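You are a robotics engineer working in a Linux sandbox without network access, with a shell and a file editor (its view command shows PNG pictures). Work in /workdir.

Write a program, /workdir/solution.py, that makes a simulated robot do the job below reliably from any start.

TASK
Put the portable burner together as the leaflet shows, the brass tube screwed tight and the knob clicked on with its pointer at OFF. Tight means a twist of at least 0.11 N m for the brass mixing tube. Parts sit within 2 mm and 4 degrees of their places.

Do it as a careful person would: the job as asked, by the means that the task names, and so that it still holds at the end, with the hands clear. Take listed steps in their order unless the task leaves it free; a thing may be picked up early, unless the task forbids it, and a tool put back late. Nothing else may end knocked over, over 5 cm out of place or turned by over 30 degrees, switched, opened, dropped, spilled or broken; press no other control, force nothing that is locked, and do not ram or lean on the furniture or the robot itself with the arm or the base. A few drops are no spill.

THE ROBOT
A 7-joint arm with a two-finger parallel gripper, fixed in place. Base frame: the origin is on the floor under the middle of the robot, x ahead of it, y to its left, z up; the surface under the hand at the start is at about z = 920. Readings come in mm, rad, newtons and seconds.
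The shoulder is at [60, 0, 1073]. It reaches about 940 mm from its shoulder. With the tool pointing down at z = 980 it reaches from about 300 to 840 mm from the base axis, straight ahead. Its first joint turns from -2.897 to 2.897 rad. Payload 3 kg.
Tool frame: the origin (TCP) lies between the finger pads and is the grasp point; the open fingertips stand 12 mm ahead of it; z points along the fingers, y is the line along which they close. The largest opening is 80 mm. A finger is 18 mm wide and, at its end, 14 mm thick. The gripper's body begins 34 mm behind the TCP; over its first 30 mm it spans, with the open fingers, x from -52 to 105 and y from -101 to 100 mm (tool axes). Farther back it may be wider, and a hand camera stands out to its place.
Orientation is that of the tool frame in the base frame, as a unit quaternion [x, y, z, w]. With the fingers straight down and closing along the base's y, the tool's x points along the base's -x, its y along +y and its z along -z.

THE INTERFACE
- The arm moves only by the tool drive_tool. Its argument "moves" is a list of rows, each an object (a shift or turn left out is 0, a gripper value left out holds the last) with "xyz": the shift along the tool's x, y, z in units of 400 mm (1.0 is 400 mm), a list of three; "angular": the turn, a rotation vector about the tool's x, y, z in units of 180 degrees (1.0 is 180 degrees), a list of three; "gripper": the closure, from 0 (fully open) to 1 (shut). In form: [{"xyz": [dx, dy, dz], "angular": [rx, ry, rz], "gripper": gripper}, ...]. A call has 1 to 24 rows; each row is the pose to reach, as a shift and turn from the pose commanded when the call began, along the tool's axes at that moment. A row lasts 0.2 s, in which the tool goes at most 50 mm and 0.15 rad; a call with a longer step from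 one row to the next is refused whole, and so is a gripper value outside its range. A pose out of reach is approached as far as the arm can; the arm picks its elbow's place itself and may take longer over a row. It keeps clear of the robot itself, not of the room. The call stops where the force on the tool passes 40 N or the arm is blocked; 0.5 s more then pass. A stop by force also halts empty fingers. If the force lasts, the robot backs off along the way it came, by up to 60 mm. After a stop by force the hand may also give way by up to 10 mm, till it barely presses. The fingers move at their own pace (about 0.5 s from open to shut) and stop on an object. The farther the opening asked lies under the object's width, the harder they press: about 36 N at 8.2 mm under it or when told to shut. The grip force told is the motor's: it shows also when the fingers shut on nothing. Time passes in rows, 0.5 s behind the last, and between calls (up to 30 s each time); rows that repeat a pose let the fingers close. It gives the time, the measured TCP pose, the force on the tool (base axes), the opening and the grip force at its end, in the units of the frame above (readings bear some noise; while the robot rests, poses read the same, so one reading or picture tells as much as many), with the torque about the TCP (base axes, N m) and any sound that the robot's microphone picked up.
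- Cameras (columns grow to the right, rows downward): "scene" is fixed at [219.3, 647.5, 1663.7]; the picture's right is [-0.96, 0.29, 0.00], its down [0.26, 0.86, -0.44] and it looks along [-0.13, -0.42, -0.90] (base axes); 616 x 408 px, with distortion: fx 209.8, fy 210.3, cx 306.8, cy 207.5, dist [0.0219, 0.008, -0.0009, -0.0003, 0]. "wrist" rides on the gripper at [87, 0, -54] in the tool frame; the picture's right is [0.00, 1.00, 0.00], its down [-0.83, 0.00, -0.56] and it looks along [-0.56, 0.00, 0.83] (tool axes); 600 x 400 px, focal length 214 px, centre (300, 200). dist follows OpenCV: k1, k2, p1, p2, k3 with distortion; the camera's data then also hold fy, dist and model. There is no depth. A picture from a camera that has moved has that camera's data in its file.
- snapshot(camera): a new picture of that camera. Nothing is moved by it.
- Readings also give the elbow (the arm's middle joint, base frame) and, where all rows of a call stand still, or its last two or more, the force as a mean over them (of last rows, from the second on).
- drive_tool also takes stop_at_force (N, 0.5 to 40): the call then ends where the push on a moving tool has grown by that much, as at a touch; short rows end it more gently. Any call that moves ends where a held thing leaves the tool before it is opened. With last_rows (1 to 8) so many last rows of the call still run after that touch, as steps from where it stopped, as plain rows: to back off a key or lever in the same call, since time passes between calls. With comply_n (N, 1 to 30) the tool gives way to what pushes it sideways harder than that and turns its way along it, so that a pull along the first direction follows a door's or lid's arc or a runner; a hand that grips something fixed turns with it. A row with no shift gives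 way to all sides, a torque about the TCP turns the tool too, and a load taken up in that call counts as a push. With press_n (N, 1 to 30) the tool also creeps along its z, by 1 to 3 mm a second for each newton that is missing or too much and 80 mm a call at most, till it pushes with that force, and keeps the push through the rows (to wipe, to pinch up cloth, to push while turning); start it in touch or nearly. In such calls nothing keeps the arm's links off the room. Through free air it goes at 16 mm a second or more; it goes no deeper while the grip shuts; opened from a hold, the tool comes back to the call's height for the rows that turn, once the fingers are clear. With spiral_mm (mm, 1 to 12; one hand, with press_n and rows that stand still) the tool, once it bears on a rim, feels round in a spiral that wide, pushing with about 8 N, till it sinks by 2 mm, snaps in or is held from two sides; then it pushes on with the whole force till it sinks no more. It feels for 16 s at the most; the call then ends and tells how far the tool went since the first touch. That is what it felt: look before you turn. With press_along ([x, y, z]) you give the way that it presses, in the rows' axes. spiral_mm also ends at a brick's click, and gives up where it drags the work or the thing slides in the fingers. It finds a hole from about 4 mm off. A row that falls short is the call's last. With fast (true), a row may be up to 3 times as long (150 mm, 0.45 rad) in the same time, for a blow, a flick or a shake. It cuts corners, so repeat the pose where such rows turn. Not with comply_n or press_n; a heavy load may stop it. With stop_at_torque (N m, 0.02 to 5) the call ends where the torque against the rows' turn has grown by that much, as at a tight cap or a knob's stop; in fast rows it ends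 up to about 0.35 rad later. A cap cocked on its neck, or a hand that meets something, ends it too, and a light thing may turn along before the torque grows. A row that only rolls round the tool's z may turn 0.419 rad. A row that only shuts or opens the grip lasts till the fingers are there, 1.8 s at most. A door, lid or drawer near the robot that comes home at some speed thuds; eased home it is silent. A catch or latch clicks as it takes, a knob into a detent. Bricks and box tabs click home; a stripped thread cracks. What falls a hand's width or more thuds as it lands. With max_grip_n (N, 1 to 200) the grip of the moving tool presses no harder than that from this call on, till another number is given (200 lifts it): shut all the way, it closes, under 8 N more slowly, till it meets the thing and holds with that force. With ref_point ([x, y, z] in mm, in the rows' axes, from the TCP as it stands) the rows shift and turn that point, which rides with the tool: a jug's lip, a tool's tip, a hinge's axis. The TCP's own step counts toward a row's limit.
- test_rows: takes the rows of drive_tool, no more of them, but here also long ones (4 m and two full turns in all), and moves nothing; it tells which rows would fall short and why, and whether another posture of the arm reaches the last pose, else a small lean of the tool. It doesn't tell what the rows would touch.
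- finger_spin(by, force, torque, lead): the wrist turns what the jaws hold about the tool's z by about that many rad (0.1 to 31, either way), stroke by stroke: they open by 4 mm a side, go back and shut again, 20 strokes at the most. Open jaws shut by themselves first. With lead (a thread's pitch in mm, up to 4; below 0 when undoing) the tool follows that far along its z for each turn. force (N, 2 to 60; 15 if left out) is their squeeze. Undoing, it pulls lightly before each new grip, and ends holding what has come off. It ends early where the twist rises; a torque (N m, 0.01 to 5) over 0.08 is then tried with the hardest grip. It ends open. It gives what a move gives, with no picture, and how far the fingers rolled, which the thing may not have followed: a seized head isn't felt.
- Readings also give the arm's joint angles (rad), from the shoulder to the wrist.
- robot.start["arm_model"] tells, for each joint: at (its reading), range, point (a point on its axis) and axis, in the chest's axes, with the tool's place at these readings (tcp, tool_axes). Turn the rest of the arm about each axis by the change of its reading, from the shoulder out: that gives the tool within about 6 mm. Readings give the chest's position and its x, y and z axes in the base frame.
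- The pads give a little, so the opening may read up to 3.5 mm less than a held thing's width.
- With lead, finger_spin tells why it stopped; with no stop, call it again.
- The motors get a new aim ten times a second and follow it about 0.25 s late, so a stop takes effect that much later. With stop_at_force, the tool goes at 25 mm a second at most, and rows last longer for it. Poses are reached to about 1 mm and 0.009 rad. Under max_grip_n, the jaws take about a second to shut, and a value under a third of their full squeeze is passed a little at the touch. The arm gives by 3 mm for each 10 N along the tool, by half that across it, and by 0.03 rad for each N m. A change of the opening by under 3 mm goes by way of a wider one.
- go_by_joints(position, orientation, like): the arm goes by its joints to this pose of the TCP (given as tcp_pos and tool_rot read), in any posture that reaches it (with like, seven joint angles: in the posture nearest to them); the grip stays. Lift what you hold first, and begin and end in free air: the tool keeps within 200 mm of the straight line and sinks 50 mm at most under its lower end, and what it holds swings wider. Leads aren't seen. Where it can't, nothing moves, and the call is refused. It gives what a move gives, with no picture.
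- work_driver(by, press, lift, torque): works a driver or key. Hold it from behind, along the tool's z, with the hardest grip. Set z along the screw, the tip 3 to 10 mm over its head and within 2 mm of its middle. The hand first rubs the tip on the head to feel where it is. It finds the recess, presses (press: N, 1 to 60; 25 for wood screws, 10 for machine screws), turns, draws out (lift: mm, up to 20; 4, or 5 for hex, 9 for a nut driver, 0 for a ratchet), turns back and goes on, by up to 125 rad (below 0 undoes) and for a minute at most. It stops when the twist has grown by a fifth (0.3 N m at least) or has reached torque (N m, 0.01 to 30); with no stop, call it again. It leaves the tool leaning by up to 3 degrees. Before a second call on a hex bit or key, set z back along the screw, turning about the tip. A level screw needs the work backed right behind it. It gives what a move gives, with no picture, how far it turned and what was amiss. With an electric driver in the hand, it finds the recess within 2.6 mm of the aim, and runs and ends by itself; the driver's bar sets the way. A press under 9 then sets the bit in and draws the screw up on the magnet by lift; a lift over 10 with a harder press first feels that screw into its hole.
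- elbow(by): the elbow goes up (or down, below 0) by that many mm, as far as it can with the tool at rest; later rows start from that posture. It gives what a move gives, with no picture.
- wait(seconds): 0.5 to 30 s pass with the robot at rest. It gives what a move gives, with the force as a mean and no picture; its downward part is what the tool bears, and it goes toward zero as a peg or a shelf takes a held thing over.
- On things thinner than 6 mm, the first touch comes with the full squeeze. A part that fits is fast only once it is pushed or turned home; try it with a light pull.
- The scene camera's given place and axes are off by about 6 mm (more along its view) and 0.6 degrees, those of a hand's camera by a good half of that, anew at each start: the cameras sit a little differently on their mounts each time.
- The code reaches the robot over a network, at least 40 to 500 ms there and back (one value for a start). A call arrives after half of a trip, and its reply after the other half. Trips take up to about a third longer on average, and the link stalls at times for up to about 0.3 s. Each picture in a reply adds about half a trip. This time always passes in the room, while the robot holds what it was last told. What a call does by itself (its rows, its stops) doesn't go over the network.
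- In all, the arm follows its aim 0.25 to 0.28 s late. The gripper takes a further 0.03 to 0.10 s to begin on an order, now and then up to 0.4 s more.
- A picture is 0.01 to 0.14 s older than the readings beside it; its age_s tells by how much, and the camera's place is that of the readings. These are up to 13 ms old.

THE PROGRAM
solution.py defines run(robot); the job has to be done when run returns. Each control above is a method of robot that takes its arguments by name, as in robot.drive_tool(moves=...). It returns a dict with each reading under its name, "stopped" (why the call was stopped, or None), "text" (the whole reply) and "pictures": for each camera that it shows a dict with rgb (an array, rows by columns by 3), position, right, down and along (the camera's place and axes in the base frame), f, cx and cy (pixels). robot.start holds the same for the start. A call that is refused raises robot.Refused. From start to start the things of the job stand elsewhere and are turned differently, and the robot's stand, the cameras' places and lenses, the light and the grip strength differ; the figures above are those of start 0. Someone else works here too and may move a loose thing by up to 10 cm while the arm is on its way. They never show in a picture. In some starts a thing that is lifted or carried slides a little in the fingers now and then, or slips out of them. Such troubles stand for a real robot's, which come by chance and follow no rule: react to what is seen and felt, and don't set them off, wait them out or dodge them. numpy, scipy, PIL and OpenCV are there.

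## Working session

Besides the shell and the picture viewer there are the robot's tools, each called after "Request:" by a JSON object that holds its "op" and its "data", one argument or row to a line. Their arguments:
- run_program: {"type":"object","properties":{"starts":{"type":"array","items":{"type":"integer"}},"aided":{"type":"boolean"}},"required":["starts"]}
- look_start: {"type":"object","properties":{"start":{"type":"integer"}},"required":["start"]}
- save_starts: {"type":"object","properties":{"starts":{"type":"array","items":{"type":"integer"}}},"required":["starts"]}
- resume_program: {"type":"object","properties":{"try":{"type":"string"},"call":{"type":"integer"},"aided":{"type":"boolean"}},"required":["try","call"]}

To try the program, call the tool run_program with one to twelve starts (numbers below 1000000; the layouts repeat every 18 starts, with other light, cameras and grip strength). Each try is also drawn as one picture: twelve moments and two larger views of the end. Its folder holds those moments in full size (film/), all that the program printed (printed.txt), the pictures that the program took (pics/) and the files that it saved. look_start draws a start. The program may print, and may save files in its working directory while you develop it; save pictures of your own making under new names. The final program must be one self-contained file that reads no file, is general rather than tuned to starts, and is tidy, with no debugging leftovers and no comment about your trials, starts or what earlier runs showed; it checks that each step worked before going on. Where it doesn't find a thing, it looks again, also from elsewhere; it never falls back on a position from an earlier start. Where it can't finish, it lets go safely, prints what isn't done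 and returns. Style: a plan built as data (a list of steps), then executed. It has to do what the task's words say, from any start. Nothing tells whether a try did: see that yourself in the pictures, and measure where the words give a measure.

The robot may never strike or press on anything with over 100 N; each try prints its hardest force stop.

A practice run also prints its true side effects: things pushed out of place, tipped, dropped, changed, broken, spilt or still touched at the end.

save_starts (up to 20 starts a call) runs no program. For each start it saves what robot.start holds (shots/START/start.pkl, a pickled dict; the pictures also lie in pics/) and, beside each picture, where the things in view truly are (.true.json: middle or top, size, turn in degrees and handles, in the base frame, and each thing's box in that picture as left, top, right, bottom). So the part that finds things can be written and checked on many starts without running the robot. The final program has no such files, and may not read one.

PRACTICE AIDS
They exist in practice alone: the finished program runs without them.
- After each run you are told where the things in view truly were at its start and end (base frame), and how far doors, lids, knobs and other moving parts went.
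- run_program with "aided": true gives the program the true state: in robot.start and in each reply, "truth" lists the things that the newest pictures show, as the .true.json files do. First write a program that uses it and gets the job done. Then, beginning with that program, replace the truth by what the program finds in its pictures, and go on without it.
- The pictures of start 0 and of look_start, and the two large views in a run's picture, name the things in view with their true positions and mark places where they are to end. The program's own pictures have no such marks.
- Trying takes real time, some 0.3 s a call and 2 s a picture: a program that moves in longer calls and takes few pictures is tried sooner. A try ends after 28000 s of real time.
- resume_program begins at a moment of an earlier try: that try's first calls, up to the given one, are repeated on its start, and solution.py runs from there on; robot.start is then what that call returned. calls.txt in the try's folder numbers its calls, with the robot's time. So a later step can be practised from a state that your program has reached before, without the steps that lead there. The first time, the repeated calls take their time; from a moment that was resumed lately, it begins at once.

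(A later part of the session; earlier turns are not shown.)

```bash
cd /workdir; wc -l src/*.py; cat src/00_head.py src/15_models.py
```

```text
   88 src/00_head.py
   29 src/05_paint.py
  120 src/10_solids.py
  175 src/15_models.py
  163 src/20_vision.py
  128 src/22_search.py
   37 src/25_relief.py
  147 src/27_scene.py
  136 src/30_arm.py
   92 src/35_plan.py
   51 src/45_steps.py
  469 src/50_job.py
 1635 total
"""Puts the portable burner together as its leaflet shows.

Every part is found by fitting its outline to the hand camera's pictures, is
measured again in the fingers, set down by feel and checked in its place.
Lengths are in mm, angles in degrees, poses are 4 x 4 matrices.
"""
import re
from contextlib import suppress
from copy import copy
from dataclasses import dataclass, replace

import cv2
import numpy as np
from scipy import ndimage
from scipy.spatial.transform import Rotation


class Setback(Exception):
    """Something went wrong that another attempt may put right."""


class Stuck(Exception):
    """The job can't be finished."""


# ---------------------------------------------------------------- poses

def pose(xyz=(0, 0, 0), turn=(0, 0, 0)):
    """A shift and a rotation vector in degrees, as a matrix."""
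    T = np.eye(4)
    T[:3, :3] = Rotation.from_rotvec(np.radians(turn)).as_matrix()
    T[:3, 3] = xyz
    return T


def flat(x, y, z, yaw=0.0):
    return pose((x, y, z), (0, 0, yaw))


def inv(T):
    return np.linalg.inv(T)


def apply(T, points):
    return np.asarray(points, float) @ T[:3, :3].T + T[:3, 3]


def turn_of(T):
    return np.degrees(Rotation.from_matrix(T[:3, :3]).as_rotvec())


def yaw_of(T):
    return np.degrees(np.arctan2(T[1, 0], T[0, 0]))


def tilt_of(T):
    return np.degrees(np.arccos(np.clip(T[2, 2], -1, 1)))


def wrap(angle):
    return (angle + 180) % 360 - 180


def unit(v):
    v = np.asarray(v, float)
    return v / np.maximum(np.linalg.norm(v, axis=-1, keepdims=True), 1e-9)


def heading(angle):
    a = np.radians(angle)
    return np.stack([np.cos(a), np.sin(a), 0 * a], -1)


def shifted(T, by):
    return pose(by) @ T


def bearing_in(A, B):
    """The way from pose A to pose B, about A's z."""
    x, y, _ = apply(inv(A), B[:3, 3])
    return np.degrees(np.arctan2(y, x))


def apart(A, B):
    """The level distance between two poses."""
    return np.linalg.norm(A[:2, 3] - B[:2, 3])


# ---------------------------------------------------------------- the hand

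CAMERA_ON_TOOL = pose((86.45, 0, -53.8), (0, -34.2, 0)) @ pose(turn=(0, 0, 90))
POINT_DOWN = pose(turn=(0, 180, 0))
SHOULDER = np.array([60.0, 0, 1073])
FINGERTIP = 12.0


def gripper_shape(gap):
    """What the hand hides in its own camera's pictures, with a little to spare."""
    finger = [(-1, 13), (15.5, 13), (17, -6), (28, -22), (28, -36), (12, -36), (10, -20), (-1, -7)]
    finger = np.add(finger, (gap / 2, 0))
    return [Plate(finger, 22, HIDDEN, flat(0, 0, 0, side)) for side in (90, -90)] + [
        block(-30, 24, 220, -100, -31, HIDDEN)]


def box_points(xs, ys, zs, spacing=6):
    """A lattice of points on the faces of a box."""
    axes = [np.linspace(low, high, int((high - low) / spacing) + 2) for low, high in (xs, ys, zs)]
    points = np.stack(np.meshgrid(*axes), -1).reshape(-1, 3)
    return points[((points == points.min(0)) | (points == points.max(0))).any(1)]


def finger_points(gap):
    one = np.concatenate([box_points((-9, 9), (gap / 2, gap / 2 + thick), zs)
                          for thick, zs in ((14, (-6, 12)), (20, (-14, -6)), (26, (-34, -14)))])
    return np.concatenate([one, one * (1, -1, 1)])


HAND_POINTS = np.concatenate([
    box_points((-18, 18), (-101, 101), (-52, -34), 8),    # body
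    box_points((-22, 22), (-101, 101), (-75, -52), 12),
    box_points((-31, 31), (-101, 101), (-105, -75), 20),
    box_points((-52, -22), (-16, 16), (-80, -44), 8),     # box on its back
    box_points((22, 75), (-8, 8), (-90, -62), 8),         # camera's arm
    box_points((69, 109), (-14, 14), (-75, -48), 8),      # camera
    box_points((80, 100), (-14, 14), (-48, -38), 8),
    rim_points([disc(46, -270, -100, HIDDEN)], 12)])      # wrist


END_FOR_END = pose((0, 0, 28), (180, 0, 0))    # turns a brass cylinder over in its place
RIGHTING = (90, 70, 110, 50, 45, 40)    # the leans of a hold that takes a part up from its side and stands it upright


def leaning(lean):
    """The tool's pose with the fingertips at the origin and the hand leaning towards x."""
    return pose(turn=(0, lean, 0)) @ POINT_DOWN @ pose((0, 0, -FINGERTIP))


def from_above(spot, yaws=(0, 180)):
    """Poses of the tool with the fingertips reaching down to a spot."""
    return [flat(*spot, yaw) @ pose((0, 0, 9 * abs(heading(lean)[1]))) @ leaning(lean)
            for lean in sorted(range(-30, 31, 5), key=abs) for yaw in yaws]


def from_aside(spot, turn=0, leans=(90, 70, 110), depth=1.6, faces=(90, 270)):
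    """Poses of the tool across a part that lies on its side, with the fingertips that deep past a spot."""
    return [pose(spot, (0, turn, 0)) @ flat(0, 0, 0, face)
            @ pose((9 * abs(heading(lean)[0]) - depth, 0, -6.4 * heading(2 * lean)[1])) @ leaning(lean) @ flat(0, 0, 0, roll)
            for lean in leans for face in faces for roll in (0, 180)]


def for_righting(depth):
    """Poses of the tool across a cylinder that lies on its side or stands on its head."""
    return [*from_aside((0, 0, 16), 0, RIGHTING, depth, (90,)), *from_aside((0, 0, 12), 0, (135,), depth, (90,)),
            *(END_FOR_END @ grip for grip in from_above((0, 0, 12), (0,))[:5])]


@dataclass(eq=False)
class Hold:
    """A way to hold a part."""
    grips: list            # the poses that the tool may have in the part's frame
    width: float           # between the pads
    opening: float         # of the fingers as they come down
    release: float         # by how much they open to let go
    shows: bool = False    # whether the camera sees enough of the held part to measure it
    final: bool = True     # whether the part can be fitted while held so

    def opening_at(self, T):
        """On the case there is no room to open wider than it takes to let go."""
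        return self.opening if T[2, 3] < CASE_Z - 1 else self.width + self.release

    def suits(self, gap):
        return max(0.6, self.width - 2.5) < gap < self.width + 2.5


# ---------------------------------------------------------------- the things

TABLE_Z = 920.0
CASE_Z = TABLE_Z + 58
SLOT_ANGLES = (315, 225, 45, 135)
ALL_ROUND = tuple(range(0, 360, 5))
LYING = pose(turn=(-90, 0, 0))


@dataclass(eq=False)
class Kind:
    """A kind of thing: its shape and, if only some of that is to be searched for, that pattern."""
    name: str
    shape: list
    pattern: list = None


@dataclass(eq=False)
class Part(Kind):
    """A kind of thing that gets picked up. Its frame lies in its foot."""
    holds: list = None
    turns: tuple = ALL_ROUND    # about its z, that leave the part the same
    tumbles: tuple = ()         # the turns after which it can also rest on a flat surface

    def ways_to_lie(self, step):
        """Its poses on a flat surface, around the origin, with yaws that far apart."""
        ways = []
        for tumble in ((0, 0, 0), *self.tumbles):
            rim = apply(pose(turn=tumble), rim_points(self.shape, 8))
            centred = pose(-rim.min(0) - np.ptp(rim, axis=0) * (0.5, 0.5, 0), tumble)
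            yaws = range(0, 360, 360 if len(self.turns) > 1 and tumble[0] != 90 else step)
            ways += [flat(0, 0, 0, yaw) @ centred for yaw in yaws]
        return ways


# The case's frame lies in the foot of the jet, with y pointing from the valve stem to the jet.
SLOTS = [block(84.8, 119.3, 16.6, 0.4, 13.3, IRON, flat(0, 0, 0, angle)) for angle in SLOT_ANGLES]
JET = [Spun([(31, 0), (39, 0), (39, 12), (31, 12)], STEEL), disc(3.4, 0, 13, BRASS)]
HOUSING = [block(-118, 118, 258, TABLE_Z - CASE_Z, 0, STEEL, flat(0, -19, 0))]
OFF_MARK = (0, -90.3, 1)
CASE = Kind("case", SLOTS + JET + HOUSING + [
    Plate([(0, -96.1), (4.5, -87.4), (-4.5, -87.4)], 0.2, RED, flat(0, 0, 0.9) @ LYING),
    Plate(8.6 * heading(np.arange(30, 390, 60))[:, :2], 3.6, BRASS, flat(0, 0, 2.3) @ LYING)], SLOTS + HOUSING)

REST_SLOTS = [flat(78 * sx, 27 * sy, 12, 90 - 90 * sx) for sx in (-1, 1) for sy in (-1, 1)]
REST_BOARD = [block(-100, 100, 89, 0, 12, WOOD)]
REST = Kind("finger rest", REST_BOARD + [block(-21, 21, 23, 0, 13, WOOD, T) for T in REST_SLOTS], REST_BOARD)

LEAFLET = Kind("leaflet", [Plate([(0, 0), (0, 3), (127, 266), (188, 0)], 420, WHITE, flat(0, 0, 0, 90))])
WALL = Kind("wall", [block(0, 400, 3000, 0, 900, BLUE)],
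            [block(0, 40, 400, 0, 0.5, BLUE), block(12, 80, 440, 0, 1, HIDDEN)])
HOB = Kind("hob", [block(-600, 300, 185, 0, 58, HIDDEN, flat(0, 107, 0)),
                   block(-600, 300, 400, 0, 230, HIDDEN, flat(0, 400, 0))],
           [block(-200, 200, 40, 0, 4, IRON, flat(0, 20, 0)), block(-220, 220, 80, 0, 5, HIDDEN, flat(0, 52, 0))])

TUBE = Part("brass mixing tube", [Spun([(4, 0), (11, 0), (11, 26.5), (9.5, 28), (4, 28)], [BRASS] * 4 + [BORE])],
            holds=[Hold(from_above((0, 0, 12), (0,)), 21.4, 38, 10),
                   Hold(for_righting(7.5), 21.4, 38, 10, final=False)],
            tumbles=((90, 0, 0), (180, 0, 0)))
DRIP_RING = Part("drip ring", [Spun([(41.8, 0), (75.8, 0), (75.8, 15.8), (72.5, 15.8), (72.5, 3), (44, 3), (44, 7.3),
                                     (41.8, 7.3)], IRON)],
                 holds=[Hold(from_above((0, 73.8, 5.8)), 2, 16, 7, shows=True)])
LARGE_CROWN = Part("large burner crown", [Spun([(28.3, 0), (30.5, 0), (30.5, 6), (48, 6), (48, 24), (43.5, 24), (43.5, 13),
                                                (33.2, 13), (33.2, 24), (28.3, 24)],
                                               [SHADE] * 4 + [RIM] + [SHADE] * 3 + [RIM, SHADE])],
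                   holds=[Hold(from_above((0, 37.6, 14)), 20.4, 36, 3.4, shows=True)])
CAP_RING = Part("cap ring", [Spun([(28.7, 6.5), (36, 6.5), (36, 0), (41, 0), (41, 6.5), (48.9, 6.5), (48.9, 12.3),
                                   (47, 14), (28.7, 14)], IRON)],
                holds=[Hold(from_above((0, 38.2, 7)), 21.2, 36, 3.4, shows=True)])
SMALL_CROWN = Part("small burner crown", [disc(17, 0, 28, BRASS)],
                   holds=[Hold(from_above((0, 0, 19), (0,)), 33.6, 48, 8),
                          Hold(for_righting(12), 33.6, 48, 8, final=False)],
                   tumbles=((90, 0, 0), (180, 0, 0)))
CYLINDERS = (TUBE, SMALL_CROWN)
SMALL_CAP = Part("small burner cap", [Spun([(0, 0), (11, 0), (11, 7), (18.9, 7), (18.9, 13.4), (17.4, 15), (0, 15)], IRON)],
                 holds=[Hold(from_above((0, 0, 6), (0,)), 36.7, 51, 8)])
WOK_FINGER = Part("wok support finger", [Plate([(-12.8, 0), (12.8, 0), (12.8, 82.5), (11.3, 83.8), (2.4, 83.8), (-57, 64.4),
                                                (-57, 58.3), (-10.5, 58.3), (-7.6, 55.3), (-12.8, 13)], 7.7, IRON)],
                  holds=[Hold(from_above((-2, 0, 58)), 8, 22, 12),
                         Hold(from_aside((-22.1, 0, 61), 0, RIGHTING), 69.8, 80, 10, shows=True),
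                         Hold(from_aside((1.3, 0, 35)), 23, 38, 12, shows=True),
                         Hold(from_aside((-32, 0, 65.5), -99), 17, 32, 12, shows=True)],
                  turns=(0,), tumbles=((90, 0, 0), (-90, 0, 0), (0, -53, 0)))
POINTER_TOP = 22.6
KNOB_BODY = [Spun([(0, 0), (17.8, 0), (17.8, 20.2), (16.3, 21.7), (0, 21.7)], IRON)]
KNOB = Part("gas knob", KNOB_BODY + [block(0.2, 16.1, 4.8, 21.6, POINTER_TOP, WHITE)], KNOB_BODY,
            holds=[Hold(from_above((0, 0, 11), ALL_ROUND), 35, 49, 9)], turns=(0,))
```

```bash
cd /workdir; cat src/27_scene.py src/35_plan.py
```

```text
# ---------------------------------------------------------------- what is known of the scene

SURE = 0.47       # the least score at which a thing counts as found
FEW = 12          # edge points; with no more than these, a fit tells nothing
LEVEL = [pose()]
ASKEW = [pose(turn=tilt * heading(way)) for tilt, step in ((16, 60), (32, 36)) for way in range(0, 360, step)]


class Thing:
    """A thing and where it was last seen: in the base frame, or on what carries it."""

    def __init__(self, kind, place=None, on=None):
        self.kind, self.place, self.on = kind, place, on
        self.leads = []    # if it has gone from there, the places where it may be

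    @property
    def known(self):
        return self.place is not None and not self.leads and (not isinstance(self.on, Thing) or self.on.known)

    @property
    def pose(self):
        return self.place if self.on is None else self.on.pose @ self.place

    def put(self, T, on=None):
        self.place, self.on, self.leads = T if on is None else inv(on.pose) @ T, on, []

    def lose(self, leads=None):
        self.put(self.pose)
        self.leads = leads or [self.pose]


class Scene:
    def __init__(self):
        kinds = [CASE, REST, WALL, HOB, LEAFLET, DRIP_RING, LARGE_CROWN, CAP_RING, SMALL_CROWN, TUBE, KNOB, SMALL_CAP]
        self.things = [Thing(kind) for kind in kinds]
        self.case, self.rest = self.things[:2]
        self.things += [Thing(WOK_FINGER, slot, self.rest) for slot in REST_SLOTS]
        self.mishaps = []    # the poses that the tool was bound for when something went wrong

    def of(self, kind):
        return [thing for thing in self.things if thing.kind is kind]

    def bodies(self, *but):
        """The things' shapes and poses; the case is too tall to be left out even while its place is in doubt."""
        return [(thing.kind.shape, thing.pose) for thing in self.things
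                if thing not in but and (thing.known or self.case in (thing, thing.on))]

    def around(self, place, radius):
        """The known things near a place, but for the room's fixtures."""
        return [thing for thing in self.things
                if thing.known and thing.kind not in (WALL, HOB, LEAFLET) and apart(thing.pose, place) < radius]

    def riders(self, thing):
        return [other for other in self.things if other.on is thing]

    def pattern(self, thing):
        """What to look for: the thing's plainest features and all that it carries."""
        return (thing.kind.pattern or thing.kind.shape) + [
            solid for rider in self.riders(thing) for solid in moved(rider.kind.shape, rider.place)]

    def judge(self, thing, views, T, slack=3):
        """Fits a thing near the pose T, keeping it on what it rests on."""
        kind, riders = thing.kind, self.riders(thing)
        others = self.bodies(thing, *riders)
        if kind is CASE:
            others += [(rider.kind.shape, T @ rider.place) for rider in riders]
            return fit(views, kind.shape, T, [slack, slack, 0, 0, 0, slack / 2], others)
        if not isinstance(kind, Part):
            return fit(views, self.pattern(thing), T, [slack, slack, 0, 0, 0, slack / 2], others)
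        if kind is WOK_FINGER:
            return fit(views, kind.shape, T, [2, 2, 0.3, 1, 1, 2], others)
        found = fit(views, self.pattern(thing), T, [slack, slack, 0, 0, 0, 0], others, (5, 3, 2, 2))
        if kind is KNOB:
            found = fit(views, kind.shape, turn_to_pointer(views, found.pose), [1, 1, 0, 0, 0, 0], others, (3, 2, 2))
        return found

    def search(self, thing, views, frame, xs, ys, step=3, yaws=(0,), least=SURE):
        """Looks for a thing that stands on the counter, within a rectangle of the frame; tells whether it was found."""
        others = self.bodies(thing, *self.riders(thing))
        spots = grid(frame, xs, ys, step, CASE_Z if thing is self.case else TABLE_Z)
        small = isinstance(thing.kind, Part)
        if small:
            spots = spots[Relief(others).room(spots) >= 8]
        scanner, best = Scanner(views, others, step), 0
        for yaw in yaws:
            scanner.scan(self.pattern(thing), flat(0, 0, 0, yaw_of(frame) + yaw), spots)
        for match, T in scanner.best(5 if small else 1, 15):
            found = self.judge(thing, views, T, step)
            sure = 0.6 * found.share + 0.4 * likeness(views, thing.kind.shape, found.pose, others) if small else found.share
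            if found.count > FEW and match > (SURE if small else 0.3) and sure > least and match * sure > best:
                best = match * sure
                thing.put(found.pose)
        return best > 0

    def search_fallen(self, thing, views, place, tilts, seats):
        """Looks around a place for a part that lies on whatever is there, tilted so, or in one of the seats."""
        kind, others = thing.kind, self.bodies(thing)
        relief, scanner, rim = Relief(others), Scanner(views, others, 5, any_ground=True), rim_points(kind.shape, 8)
        spots = grid(flat(*place[:3, 3]), (-135, 135), (-135, 135), 5, TABLE_Z)
        for lying in kind.ways_to_lie(15):
            level = -relief.fall(apply(lying, rim) + spots[:, None])
            for tilt in tilts:
                height = -relief.fall(apply(tilt @ lying, rim) + spots[:, None])
                scanner.scan(kind.shape, tilt @ lying, (spots + np.outer(height, (0, 0, 1)))[height < level + 3])
        fits = [fit(views, kind.shape, T, [6, 6, 4, 10, 10, 10], others, (8, 6, 4, 3, 2, 2)) for _, T in scanner.best(20, 6)]
        falls = [relief.fall(apply(found.pose, rim)) for found in fits]
        fits = [replace(found, pose=shifted(found.pose, (0, 0, np.clip(-fall, 0, 2))))
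                for found, fall in zip(fits, falls) if abs(fall) < 7]
        fits += [fit(views, kind.shape, T, [2, 2, 1, 2, 2, 2], others, (8, 6, 4, 3, 2, 2)) for T in seats]
        twins, best = [twin.pose for twin in self.of(kind) if twin.known], 6 * FEW
        for found in fits:
            if found.share > 0.7 and all(apart(found.pose, twin) > 12 for twin in twins):
                if (gain := self.gain(thing, views, found)) > best:
                    best = gain
                    thing.put(found.pose)
        return thing.known

    def gain(self, thing, views, found):
        """The evidence for a part's fit, less the evidence that it would take from the known things by hiding them."""
        total = found.evidence
        for other in self.around(found.pose, 130):
            if other is not thing:
                others = self.bodies(thing, other)
                for sign, bodies in ((-1, others), (1, others + [(thing.kind.shape, found.pose)])):
                    total += sign * fit(views, other.kind.shape, other.pose, [1, 1, 0, 0, 0, 0], bodies, (2, 2)).evidence
        return total

    def examine(self, thing, views):
        """Tells from near views whether a brass cylinder stands or lies, and which of its ends is the top."""
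        shape, others = thing.kind.shape, self.bodies(thing)
        relief, rim = Relief(others), rim_points(shape, 8)
        starts = [pose(apply(thing.pose, rim).mean(0)) @ way for way in thing.kind.ways_to_lie(20)]
        starts = [shifted(T, (0, 0, -relief.fall(apply(T, rim)))) for T in starts]
        found = best_fit(views, shape, starts, [3, 3, 0, 0, 0, 10], others, reaches=(8, 5, 3, 2, 2))
        thing.put(turn_to_ribs(views, shape, found.pose))

    def inspect(self, thing, views):
        """Where a part shows that should be in its seat, or None; only a tall one shows how it leans."""
        if thing.kind is KNOB:
            found = self.judge(thing, views, thing.pose)
        else:
            slack = [2, 2, 0.5, 2, 2, 2] if thing.kind is WOK_FINGER else [2, 2, 0, 0, 0, 0]
            found = fit(views, thing.kind.shape, thing.pose, slack, self.bodies(thing), (6, 4, 3, 2, 2, 2))
        shows = found.count > 3 * FEW and (found.share > SURE or self.gain(thing, views, found) > 0)
        return found.pose if shows else None


# ---------------------------------------------------------------- choosing grasps and routes

HOVER = 40    # over a part or a seat, for the last look before going down
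DETOUR = 8    # what it costs to set a part down on its way and grip it anew
ALIKE = np.c_[np.full((3, 3), 0.3), (25, 25, 60)]    # by how much two poses may differ and count as the same try


@dataclass
class Grasp:
    cost: float
    thing: Thing
    hold: Hold
    grip: np.ndarray    # the tool in the part's frame
    turn: np.ndarray    # of the part's frame as it is picked up
    seat: Thing         # the part as it will be set down

    @property
    def opening(self):
        return self.hold.opening_at(self.thing.pose)

    def tool(self, height=0):
        """The tool's pose at the part, or over it on a way along the pads."""
        T = self.thing.pose @ self.turn @ self.grip
        return shifted(T, height * unit((0, 0, 1) - T[2, 1] * T[:3, 1]))


def strain(relief, tool, mishaps=()):
    """How awkward a pose of the tool is: for the wrist, the arm's reach, the room around the hand and by experience."""
    lean, out = 180 - tilt_of(tool), stretch(shifted(tool, (0, 0, HOVER / 2)))
    if lean > 55 or not -100 < wrist_turn(tool) < 190 or not FOLDED < out < REACH:
        return np.inf
    body = apply(tool, HAND_POINTS)
    room = min(relief.room(body).min(), body[:, 2].min() - TABLE_Z)
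    awkward = ((wrist_turn(tool) - 40) / 120) ** 2 + max(0, stretch(shifted(tool, (0, 0, HOVER))) - 675, 290 - out) / 8
    failures = sum((abs(tool - T)[:3] < ALIKE).all() for T in mishaps)
    return 50 / room + awkward + lean ** 2 / 200 + 20 * max(0, failures - 1) if room >= 2 else np.inf


def choose_grasp(scene, thing, seat, stops=()):
    """The easiest way to take a thing towards its seat: straight there, or by way of some of the stops."""
    relief, unbuilt = Relief(scene.bodies(thing)), Relief(scene.bodies(thing, *scene.riders(scene.case)))
    ways = [(hold, grip) for hold in thing.kind.holds for grip in hold.grips]
    turns = [flat(0, 0, 0, turn) for turn in thing.kind.turns]

    def cost(place, grip, fingers):
        """At the seat, the fingers needn't keep away from the parts that are fitted around it."""
        tool = place.pose @ grip
        if tool[2, 2] > -0.5:
            return np.inf
        points = apply(tool, fingers)
        rooms = [each.room(points).min() for each in (unbuilt, unbuilt if place is seat else relief)]
        if not rooms[0] or points[:, 2].min() < TABLE_Z + 1:
            return np.inf
        return strain(relief, tool, scene.mishaps) + sum(15 / max(room, 0.5) for room in rooms)

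    def costs(places, gap):
        fingers = {hold: finger_points(gap(hold)) for hold in thing.kind.holds}
        return np.array([[[cost(place, turn @ grip, fingers[hold]) for turn in turns] for hold, grip in ways]
                         for place in places])

    ends = [seat, *stops]
    picking = np.concatenate([costs([start], lambda hold: hold.opening_at(start.pose)) for start in (thing, *stops)])
    placing = costs(ends, lambda hold: hold.width + hold.release)
    placing[0, [not hold.final for hold, _ in ways]] = np.inf
    onward = np.array([0] + [np.inf] * len(stops))
    for _ in range(3):
        totals = picking.min(2)[:, None] + placing.min(2) + onward[:, None]    # by start, end and way
        onward[1:] = DETOUR + totals[1:].min((1, 2))
    end, way = np.unravel_index(totals[0].argmin(), totals[0].shape)
    placed = Thing(thing.kind, ends[end].place @ turns[placing[end, way].argmin()], ends[end].on)
    return Grasp(totals[0].min(), thing, *ways[way], turns[picking[0, way].argmin()], placed)


def choose_route(relief, points, start, goal, hub):
    """The corners of a way up, across and down that keeps the points, in the tool's frame, clear of everything."""
    def inward(T):
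        way = (hub[:3, 3] - T[:3, 3]) * (1, 1, 0)
        return shifted(T, unit(way) * min(130, np.linalg.norm(way)))

    best, route = np.inf, None
    for z in range(1040, 1260, 25):
        first, last = at_height(start, max(z, start[2, 3])), at_height(goal, max(z, goal[2, 3]))
        for middle in ([], [inward(first)], [inward(last)], [inward(first), inward(last)]):
            corners = [first] + middle + [last]
            poses = [T for a, b in zip(corners, corners[1:]) for T in line(a, b, 30)]
            rooms = np.array([relief.room(apply(T, points)).min() for T in poses])
            cost = ((20 - rooms) ** 2).sum() / 20 + 3 * len(middle) + z / 50
            if rooms.min() > 0 and cost < best and all(-110 < wrist_turn(T) < 200 for T in middle):
                best, route = cost, corners + [goal]
    return route and [b for a, b in zip([start] + route, route) if not np.allclose(a, b, atol=0.01)]
```

```bash
cd /workdir; cat src/45_steps.py src/50_job.py
```

```text
# ---------------------------------------------------------------- the plan

@dataclass(eq=False)
class Step:
    part: Part
    seat: np.ndarray          # in the case's frame
    finish: str = "let_go"    # the method of Job that takes over once the part is set down
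    proud: float = 0          # how far over its seat the part rests till it is made fast
    covered: bool = True      # whether later parts come to lie over it

    def accepts(self, off):
        """Whether the part sits right with this pose in its seat's frame; one with play has to be nearer."""
        turned = len(self.part.turns) == 1 and abs(yaw_of(off)) > 3.2
        return np.hypot(*off[:2, 3]) < (1.6 if self.finish == "centre" else 2) and tilt_of(off) < 3 and not turned


PLAN = [
    Step(TUBE, flat(0, 0, 4), "screw_tight", proud=4),
    Step(DRIP_RING, flat(0, 0, 0), "centre"),
    Step(LARGE_CROWN, flat(0, 0, 4)),
    Step(CAP_RING, flat(0, 0, 22), "centre"),
    Step(SMALL_CROWN, flat(0, 0, 20)),
    Step(SMALL_CAP, flat(0, 0, 42), covered=False),
    *(Step(WOK_FINGER, flat(0, 0, 0, angle) @ pose((102, 0, 0)), covered=False) for angle in SLOT_ANGLES),
    Step(KNOB, flat(0, -118, 2, 90), "click_on", proud=12, covered=False),
]

# Free places on the case, at whose edge the hand has room to lean over and stand a cylinder up.
LEDGES = [flat(x, -124, 0) for x in (-75, 75)]

# Where the hand looks from: x and y in the case's frame, the height, and the yaw against the case's y.
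OUTLOOKS = {"left": (-400, -110, 1230, 0), "middle": (0, -110, 1230, 0),
            "right": (210, -110, 1230, 0), "side": (130, 30, 1200, -60)}
CLOSE_LOOKS = [(0, 0, 1090, yaw) for yaw in (-55, 55, 165)]

# What is looked for first in which pictures: within which x and y of the case's frame, how finely, at which yaws.
LEFT, RIGHT = ("left",), ("right", "side")
SEARCHES = [
    (WALL, RIGHT, (330, 620), (0, 0), 4, range(-16, 17, 2)),
    (LEAFLET, RIGHT, (40, 340), (100, 420), 8, range(-32, 33, 4)),
    (REST, RIGHT, (130, 440), (-180, 300), 8, range(-90, 90, 8)),
    (HOB, LEFT, (-440, -440), (-20, 320), 4, range(-16, 17, 2)),
    *((part, LEFT, (-780, -130), (-280, 160), 3, (0,)) for part in (DRIP_RING, LARGE_CROWN, CAP_RING)),
    *((part, RIGHT, (-60, 500), (-280, 340), 3, (0,)) for part in (SMALL_CROWN, TUBE, KNOB, SMALL_CAP)),
]

# The places that are gone through for a thing that isn't near where it should be, in the case's frame.
SWEEP = [(0, -20), (240, -100), (440, -100), (280, 170), (20, 200), (-240, -60), (-460, -60), (-680, -60)]
SIDES = (0, 70, -70)    # the hand's yaws for looking at a place


# ---------------------------------------------------------------- doing the job

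ATTEMPTS = 8
NEAR = 17     # over a seat, where a part is still clear of it
SLIDES = [pose((x, 0, z), (0, turn, 0)) for x in (0, -4, 4) for z in (0, 4) for turn in (0, -10, 10)]    # in the fingers
TIPS = [pose((x, 0, z), (0, turn, 0)) for x, z, turn in ((0, 0, 0), (3, 4, -20), (-3, 4, 20), (10, 10, -51))]    # in a slot


class Job:
    def __init__(self, robot):
        self.arm, self.scene = Arm(robot), Scene()
        self.case = self.scene.case
        self.done = {}        # the thing that each finished step has fitted
        self.amiss = []       # a step for each time that its part was seen to sit wrong
        self.vacated = []     # the places on the counter that parts were taken from
        self.hold = self.source = None    # how the held part is held, and where it came from

    # ------------------------------------------------------------ getting about

    @property
    def held(self):
        return next(iter(self.scene.riders(self.arm)), None)

    def outlook(self, x, y, z, yaw):
        return tool_down(apply(self.case.pose, (x, y, z - CASE_Z)), yaw_of(self.case.pose) + 90 + yaw)

    @property
    def hub(self):
        return self.outlook(*OUTLOOKS["middle"])

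    def go(self, goal, *pace, **options):
        if self.arm.move(goal, *pace, **options):
            raise Setback(self.arm.reply["stopped"].split(";")[0])

    def travel(self, goal, gap=None):
        """Goes up, across and down to the goal, clear of everything; the fingers open to gap on the way across."""
        arm, held = self.arm, self.held
        points = [HAND_POINTS, finger_points(arm.gap), finger_points(gap or arm.gap)]
        if held:
            points.append(apply(held.place, rim_points(held.kind.shape, 8)))
        route = choose_route(Relief(self.scene.bodies(held)), np.concatenate(points), arm.pose, goal, self.hub)
        if route is None:
            raise Setback("there is no free way")
        for corner in route:
            self.go(corner, gap=gap if apart(corner, arm.pose) > 3 or corner is route[-1] else None)
        if abs(arm.reply["joint angles"][2]) > 0.7 and goal[2, 3] > 1080:
            arm.call("elbow", by=150)

    # ------------------------------------------------------------ finding things

    def sight_case(self):
        """Finds the case by its four slots, and its front by the red mark."""
        arm, start = self.arm, self.arm.pose
        for turn in (0, 45, -45, 90, 0):
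            view = arm.look()
            goal = tool_down(start[:3, 3] + (0, 0, 80), tool_yaw(start) + turn)
            if self.scene.search(self.case, [view], flat(*start[:3, 3]), (-250, 450), (-480, 480), 8, range(0, 90, 6), 0.35):
                T = turn_to_mark([view], self.case.pose)
                if T is not None:
                    return self.case.put(T)
                goal = tool_down((*self.case.pose[:2, 3] - (110, 0), start[2, 3]), turn)
            self.go(goal)
        raise Stuck("the case is not in sight")

    def calibrate(self):
        """Fits the case and the camera's seat on the hand to pictures from all round."""
        views = []
        for outlook in (OUTLOOKS["middle"], *CLOSE_LOOKS):
            self.go(self.outlook(*outlook))
            views.append(self.arm.look())
            if len(views) == 1:
                self.refit_case(views, 8)
        found = fit(views, CASE.shape, self.case.pose, [6, 6, 0, 0, 0, 3], (), (10, 8, 6, 4, 3, 2, 2, 2),
                    mount_slack=[3, 3, 5, 0.5, 0.5, 0.5])
        if found.share < 0.7:
            raise Setback("the case doesn't fit its pictures")
        self.case.put(found.pose)
        self.arm.mount = self.arm.mount @ found.mount

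    def survey(self):
        """Finds the case, then the parts and what stands around them."""
        self.sight_case()
        self.calibrate()
        for nearer in (0, 40):
            views = {}
            for kind, names, *where in SEARCHES:
                thing = self.scene.of(kind)[0]
                for name in names:
                    if name not in views and not thing.known:
                        self.go(self.outlook(*np.add(OUTLOOKS[name], (0, 0, -nearer, nearer / 2))))
                        views[name] = self.arm.look()
                if not thing.known:
                    self.scene.search(thing, [views[name] for name in names], self.case.pose, *where)

    def refit_case(self, views, slack=3):
        """Follows the case if it has been nudged; tells whether it shows about where it was."""
        found = self.scene.judge(self.case, views, self.case.pose, slack)
        if found.share > SURE:
            self.case.put(found.pose)
        return found.share > SURE

    def look_at(self, place, side, z=1150):
        relief, inward = Relief(self.scene.bodies(self.held)), unit((self.hub - place)[:3, 3] * (1, 1, 0))
        spots = [flat(*place[:2, 3], z + rise) @ pose(by * inward) for by in range(40, 700, 40) for rise in (0, 60)]
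        tools = [tool_down(spot[:3, 3], bearing(spot) + side) for spot in spots]
        self.travel(min(tools, key=lambda T: strain(relief, T) + apart(T, place) / 60 + (T[2, 3] - z) / 15))
        return self.arm.look()

    def spot(self, thing, places):
        """Looks for a thing around these places, from one side after another; tells whether it was found."""
        small, views = isinstance(thing.kind, Part), [[] for _ in places]
        step, yaws = (3, (0,)) if small else (8, range(-90, 90, 6) if thing.place is None else range(-42, 43, 6))
        for side in SIDES:
            for place, taken in zip(places, views):
                taken.append(self.look_at(place, side))
                frame = flat(*place[:3, 3], 0 if thing.place is None else yaw_of(thing.pose))
                if thing.kind is not WOK_FINGER and self.scene.search(thing, taken, frame, (-150, 150), (-150, 150), step, yaws):
                    return True
        seats = [self.case.pose @ step.seat for step in PLAN if step.part is thing.kind]
        if thing.kind is WOK_FINGER:
            seats = [slot @ tip for slot in seats + [self.scene.rest.pose @ slot for slot in REST_SLOTS] for tip in TIPS]
        return small and any(self.scene.search_fallen(thing, taken, place, tilts, seats)
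                             for tilts in (LEVEL, ASKEW) for place, taken in zip(places, views))

    def find(self, thing, places):
        """Spots a thing; one whose outline is much the same whichever way it lies is then looked at from near."""
        if self.spot(thing, places) and thing.kind in CYLINDERS:
            self.scene.examine(thing, [self.look_at(thing.pose, side, thing.pose[2, 3] + 90) for side in SIDES])
        return thing.known

    def locate(self, thing):
        """Makes sure that a thing's place is known, if need be by going through the whole counter."""
        if thing.on:
            self.locate(thing.on)
        sweep = [self.case.pose @ pose((x, y, 0)) for x, y in SWEEP]
        if not (thing.known or self.find(thing, thing.leads) or self.find(thing, sweep)):
            raise Stuck(f"the {thing.kind.name} is not to be seen")

    def doubts(self, view, place):
        """The loose things near a place that don't show in a view where they were."""
        loose = [thing for thing in self.scene.around(place, 220) if thing.on is None]
        judged = [(thing, self.scene.judge(thing, [view], thing.pose)) for thing in loose]
        return [thing for thing, found in judged
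                if found.count > 2 * FEW and (found.share < 0.4 or apart(found.pose, thing.pose) > 6)]

    # ------------------------------------------------------------ picking up

    def stops(self, thing):
        """Ways to set a part down at the most open of the places that have come free."""
        relief, rim = Relief(self.scene.bodies(thing)), rim_points(thing.kind.shape, 8)
        around = np.concatenate([radius * heading(ALL_ROUND) for radius in (40, 80, 120)])
        spots = sorted(self.vacated, key=lambda T: -relief.room(apply(T, around)).mean())[:2]
        spots += [self.case.pose @ ledge for ledge in LEDGES if thing.kind in CYLINDERS]
        poses = [spot @ way for spot in spots for way in thing.kind.ways_to_lie(30) if abs(way[2, :3]).max() > 0.99]
        return [Thing(thing.kind, T) for T in poses if relief.room(apply(T, rim) + (0, 0, 3)).min() > 0]

    def easiest(self, things, seat):
        """The best grasp on any of the things; if that is an awkward one, a detour is weighed against it."""
        for thing in things:
            self.locate(thing)
        grasp = min((choose_grasp(self.scene, thing, seat) for thing in things), key=lambda grasp: grasp.cost)
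        if grasp.cost > 3 * DETOUR:
            grasp = choose_grasp(self.scene, grasp.thing, seat, self.stops(grasp.thing))
        if grasp.cost == np.inf:
            raise Setback("there is no room for the hand")
        return grasp

    def approach(self, things, seat):
        """Goes over the easiest of the things to take to the seat; gives the grasp and a picture."""
        checked = []
        while True:
            grasp = self.easiest(things, seat)
            self.travel(at_height(grasp.tool(HOVER), 1110), grasp.opening)
            view = self.arm.look()
            doubtful = [thing for thing in self.doubts(view, grasp.tool()) if thing not in checked]
            if not doubtful:
                return grasp, view
            for thing in doubtful:
                thing.lose()
                self.find(thing, thing.leads)
            checked += doubtful

    def pick_up(self, things, seat):
        """Takes the easiest of the things; gives where to set it down: in the seat, or at a stop on the way."""
        arm, scene = self.arm, self.scene
        grasp, above = self.approach(things, seat)
        thing, hold = grasp.thing, grasp.hold
        self.go(grasp.tool(HOVER))
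        views = [above, arm.look()]
        found = scene.judge(thing, views if thing.kind is WOK_FINGER else views[1:], thing.pose)
        if found.share < 0.3 and thing.on is not self.case:
            carried_off = thing.on and scene.judge(thing.on, views[1:], thing.on.pose).share < 0.4
            (thing.on if carried_off else thing).lose()
            raise Setback("it is not where it was")
        if found.share >= 0.3:
            thing.put(found.pose, thing.on)
        self.go(grasp.tool(HOVER - 20), 12)
        if np.linalg.norm((arm.pose - arm.goal)[:3, 3]) > 8:
            raise Setback("the arm falls short of it")
        if arm.move(grasp.tool(), 6, stop_at_force=6) and (arm.pose - grasp.tool())[2, 3] > 2:
            thing.lose()
            raise Setback("the fingers met something")
        arm.settle(grasp.tool())
        arm.open_to(0)
        if not hold.suits(arm.gap):
            arm.open_to(grasp.opening)
            thing.lose()
            raise Setback("the fingers didn't close on it")
        self.hold, self.source = hold, copy(thing)
        if thing.pose[2, 3] < TABLE_Z + 1:
            self.vacated.append(flat(*thing.pose[:2, 3], TABLE_Z))
        off = inv(arm.pose) @ grasp.tool()
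        thing.place, thing.on = pose(off[:3, 3] * (1, 0, 1), turn_of(off) * (0, 1, 0)) @ inv(grasp.grip), arm
        if not self.draw_up():
            self.let_go(self.source)
            raise Setback("it is caught")
        return grasp.seat

    def draw_up(self):
        """Lifts the held part off what it rests on, unless it is caught there; tells whether it came."""
        caught = self.arm.lift(20, 10, stop_at_force=12)
        if caught:
            self.check_hold()
        return not caught

    def check_hold(self, view=None):
        """Makes sure that the part is still in the fingers, and follows it if it is seen to have slid."""
        if not self.hold.suits(self.arm.gap):
            raise Setback("it has slipped from the fingers")
        if self.hold.shows:
            self.follow_slide(view or self.arm.look())
        elif view and self.held.kind is not WOK_FINGER:
            self.follow_sag(view)

    def follow_sag(self, view):
        """Of a small part in the fingers the camera can tell how low it hangs, and where a pointer points."""
        held = self.held
        T = turn_to_pointer([view], held.pose) if held.kind is KNOB else held.pose
        starts = [shifted(T, (0, 0, -sag)) for sag in (0, 4, 8, 12)]
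        found = best_fit([view], held.kind.shape, starts, [0.3, 0.3, 3, 0, 0, 0], self.scene.bodies(held), reaches=(4, 3, 2, 2))
        sag = (T - found.pose)[2, 3]
        held.put(shifted(T, (0, 0, -sag * (sag > 2.5 and found.evidence > FEW))), self.arm)

    def follow_slide(self, view):
        """A large part is fitted anew between the pads."""
        held, others = self.held, self.scene.bodies(self.held)
        for slides in (SLIDES[:1], SLIDES):
            starts = [view.tool @ slide @ held.place for slide in slides]
            found = best_fit([view], held.kind.shape, starts, [3, 0.5, 3, 1, 5, 1], others, frame=view.tool)
            if found.share > 0.55 and found.count > 2 * FEW:
                way, sight = (found.pose - held.pose)[:3, 3], unit(found.pose[:3, 3] - view.eye)
                turn = turn_of(found.pose @ inv(held.pose))
                if np.linalg.norm(way - 0.7 * sight * (way @ sight)) > 0.7 or np.linalg.norm(turn) > 2:
                    swing = bearing_in(found.pose, view.tool) - bearing_in(held.pose, view.tool)
                    held.put(found.pose @ flat(0, 0, 0, swing * (len(held.kind.turns) > 1)), self.arm)
                return

    # ------------------------------------------------------------ setting down

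    def tool_for(self, seat, height=0):
        """The tool's pose that has the held part at a height over a seat."""
        return shifted(seat.pose @ inv(self.held.place), (0, 0, height))

    def miss(self, seat):
        """How far the held part's foot is from a seat, along the base's axes."""
        return (self.held.pose - seat.pose)[:3, 3]

    def press(self, rows, force, **options):
        down = self.arm.aim[:3, :3].T @ (0, 0, -1)
        self.arm.drive([self.arm.aim] * rows, press_n=force, press_along=down.tolist(), **options)

    def bring_over(self, seat):
        """Carries the held part over a seat, and measures both."""
        for _ in range(3):
            self.travel(self.tool_for(seat, HOVER))
            view = self.arm.look()
            self.check_hold(view)
            if seat.on is None or self.refit_case([view]):
                return
            self.case.lose()
            self.locate(self.case)
        raise Setback("the case doesn't show clearly")

    def touch_down(self, seat):
        """Lowers the held part over a seat till it touches; tells whether it got near."""
        self.bring_over(seat)
        if self.arm.move(self.tool_for(seat, NEAR), 6, stop_at_force=4):
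            return False
        self.arm.settle(self.tool_for(seat, NEAR))
        self.arm.lift(-NEAR - 5, 2, stop_at_force=4)
        return True

    def set_down(self, seat, proud):
        """Gets the held part into its seat by feel: with a touch, then a push, then feeling around."""
        for _ in range(2):
            if self.touch_down(seat):
                for rows, options, bound in ((0, {}, 1.8), (8, {}, 1.8), (3, {"spiral_mm": 3}, 3.5)):
                    if rows:
                        self.press(rows, 7, **options)
                    self.check_hold()
                    if self.miss(seat)[2] < proud + bound:
                        return
            if not self.draw_up():    # the seat has a hold on it
                return
        raise Setback("it doesn't go into its place")

    def put_aside(self, seat):
        self.touch_down(seat)
        self.press(6, 5)
        self.check_hold()
        self.let_go(seat)
        self.withdraw()

    # ------------------------------------------------------------ finishing a step

    def let_go(self, seat):
        held = self.held
        self.arm.open_to(self.arm.gap + self.hold.release)
        held.place, held.on = seat.place, seat.on

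    def withdraw(self):
        self.go(shifted(self.arm.aim, (0, 0, HOVER)), 10)

    def centre(self, seat):
        """Shifts the held part to the middle of the play that it has in its seat."""
        for bound in np.linspace(0.7, 1.1, 7):
            off = self.miss(seat) * (1, 1, 0)
            if np.linalg.norm(off) < bound:
                break
            self.arm.move(shifted(self.arm.aim, (0, 0, 2.5) - 0.8 * off), 2, stop_at_force=5)
            self.arm.lift(-5, 1.5, stop_at_force=3)
            self.arm.look()
        self.let_go(seat)

    def screw_tight(self, seat):
        """Stands the hand upright over the tube and spins it down the three turns of its thread."""
        arm, tube = self.arm, self.held
        self.let_go(seat)
        upright = tool_down(apply(seat.pose, (0, 0, 28)), bearing(seat.pose) + 45)
        self.go(upright, 10)
        arm.settle(upright)
        rolled = 0
        for _ in range(3):
            reply = arm.call("finger_spin", by=22, force=20, torque=0.16, lead=1.0)
            rolled += reply["fingers rolled"]
            if "rose to the torque" in reply["text"]:
                break
        else:
            arm.open_to(TUBE.holds[0].opening)
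            tube.put(seat.pose @ END_FOR_END, self.case)
            raise Setback("it doesn't take the thread, so it may be upside down")
        if rolled < 14:
            arm.call("finger_spin", by=-rolled - 2, force=20, lead=-1.0)
            arm.open_to(TUBE.holds[0].opening)
            tube.put(shifted(seat.pose, (0, 0, 4)), self.case)
            raise Setback("it jams on its thread")

    def click_on(self, seat):
        """Presses the knob down till it is heard to snap on."""
        for rows, force, options in ((10, 11, {}), (3, 8, {"spiral_mm": 3}), (10, 16, {})):
            self.press(rows, force, **options)
            self.check_hold()
            if self.arm.catch == "snap" and self.miss(seat)[2] < 5:
                return self.let_go(seat)
        if not self.draw_up():
            self.let_go(seat)
        raise Setback("it doesn't click on")

    def check_seats(self, steps, views, least=1):
        """Looks at fitted parts, if in doubt from more sides; a step whose part is seen to sit wrong is undone."""
        sides, doubtful = list(SIDES), dict.fromkeys(steps)
        while doubtful and sides:
            while len(views) < least:
                views.append(self.look_at(self.case.pose, sides.pop(0)))
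            least += 1
            self.refit_case(views)
            seen = {step: self.scene.inspect(self.done[step], views) for step in doubtful}
            doubtful = {step: T for step, T in seen.items() if T is None or not step.accepts(inv(self.done[step].pose) @ T)}
        for step, T in doubtful.items():
            self.amiss.append(step)
            if step.part is TUBE or T is not None and self.amiss.count(step) > 2:
                print(f"The {step.part.name} may not sit right.")
            elif T is None:
                self.done.pop(step).lose()
            else:
                self.done.pop(step).put(T, self.case)
        if any(step not in self.done for step in steps):
            raise Setback("a part doesn't sit right")

    # ------------------------------------------------------------ the steps

    def fit_part(self, step):
        things = [thing for thing in self.scene.of(step.part) if thing not in self.done.values()]
        loose = [thing for thing in things if thing.on is not self.scene.rest][:1]
        for _ in range(5):
            seat = self.pick_up(loose or things, Thing(step.part, step.seat, self.case))
            thing = self.held
            if seat.on is self.case:
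                break
            self.put_aside(seat)
            loose = [thing]
        else:
            raise Setback("it can't be gripped as its seat needs")
        self.set_down(seat, step.proud)
        getattr(self, step.finish)(seat)
        self.withdraw()
        self.done[step] = thing
        self.check_seats([step], [] if step.part is WOK_FINGER else [self.arm.look()])

    def free_hand(self):
        """Puts down what is held, or notes along which way it was lost."""
        held = self.held
        if held and self.hold.suits(self.arm.gap):
            relief = Relief(self.scene.bodies(held))
            seats = [Thing(held.kind, stop.pose @ flat(0, 0, 0, turn))
                     for stop in self.stops(held) or [self.source] for turn in held.kind.turns]
            self.put_aside(min(seats, key=lambda seat: strain(relief, self.tool_for(seat), self.scene.mishaps)))
        elif held:
            way = (held.pose - self.source.pose)[:3, 3] * (1, 1, 0)
            beyond, count = held.pose[:3, 3] + 70 * unit(way), int((np.linalg.norm(way) + 70) / 220 + 1.5)
            held.lose([flat(*at) for at in np.linspace(beyond, self.source.pose[:3, 3], 2 * count + 1)[1::2]])

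    def persist(self, action, *arguments):
        """Carries an action out, beginning anew after each setback."""
        for _ in range(ATTEMPTS):
            try:
                self.free_hand()
                return action(*arguments)
            except Setback as setback:
                print(f"Trying again: {setback}.")
                self.scene.mishaps.append(self.arm.goal)
        raise Stuck("too many attempts have failed")

    @property
    def todo(self):
        return [step for step in PLAN if step not in self.done]

    def advance(self):
        """Does the first step that is open; after the last, looks the whole burner over."""
        if self.todo:
            self.fit_part(self.todo[0])
        if not self.todo:
            self.check_seats([step for step in PLAN if not step.covered], [], least=2)
            if self.arm.catch != "snap":
                del self.done[PLAN[-1]]
                raise Setback("the knob has come loose")

    def leave(self):
        """Takes the hand clear, empty."""
        arm = self.arm
        with suppress(Setback, Stuck):
            self.free_hand()
        with suppress(Setback):
            if self.held:
                arm.lift(TABLE_Z - arm.pose[2, 3], 5, stop_at_force=4)
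                arm.open_to(arm.gap + self.hold.release)
            arm.move(at_height(arm.aim, max(arm.aim[2, 3], 1150)), stop_at_force=15)


def run(robot):
    job = Job(robot)
    try:
        job.persist(job.survey)
        while job.todo:
            job.persist(job.advance)
        print("The burner is put together.")
    except Stuck as reason:
        print(f"Stopped: {reason}. Not fitted: " + ", ".join(step.part.name for step in job.todo) + ".")
    job.leave()
```

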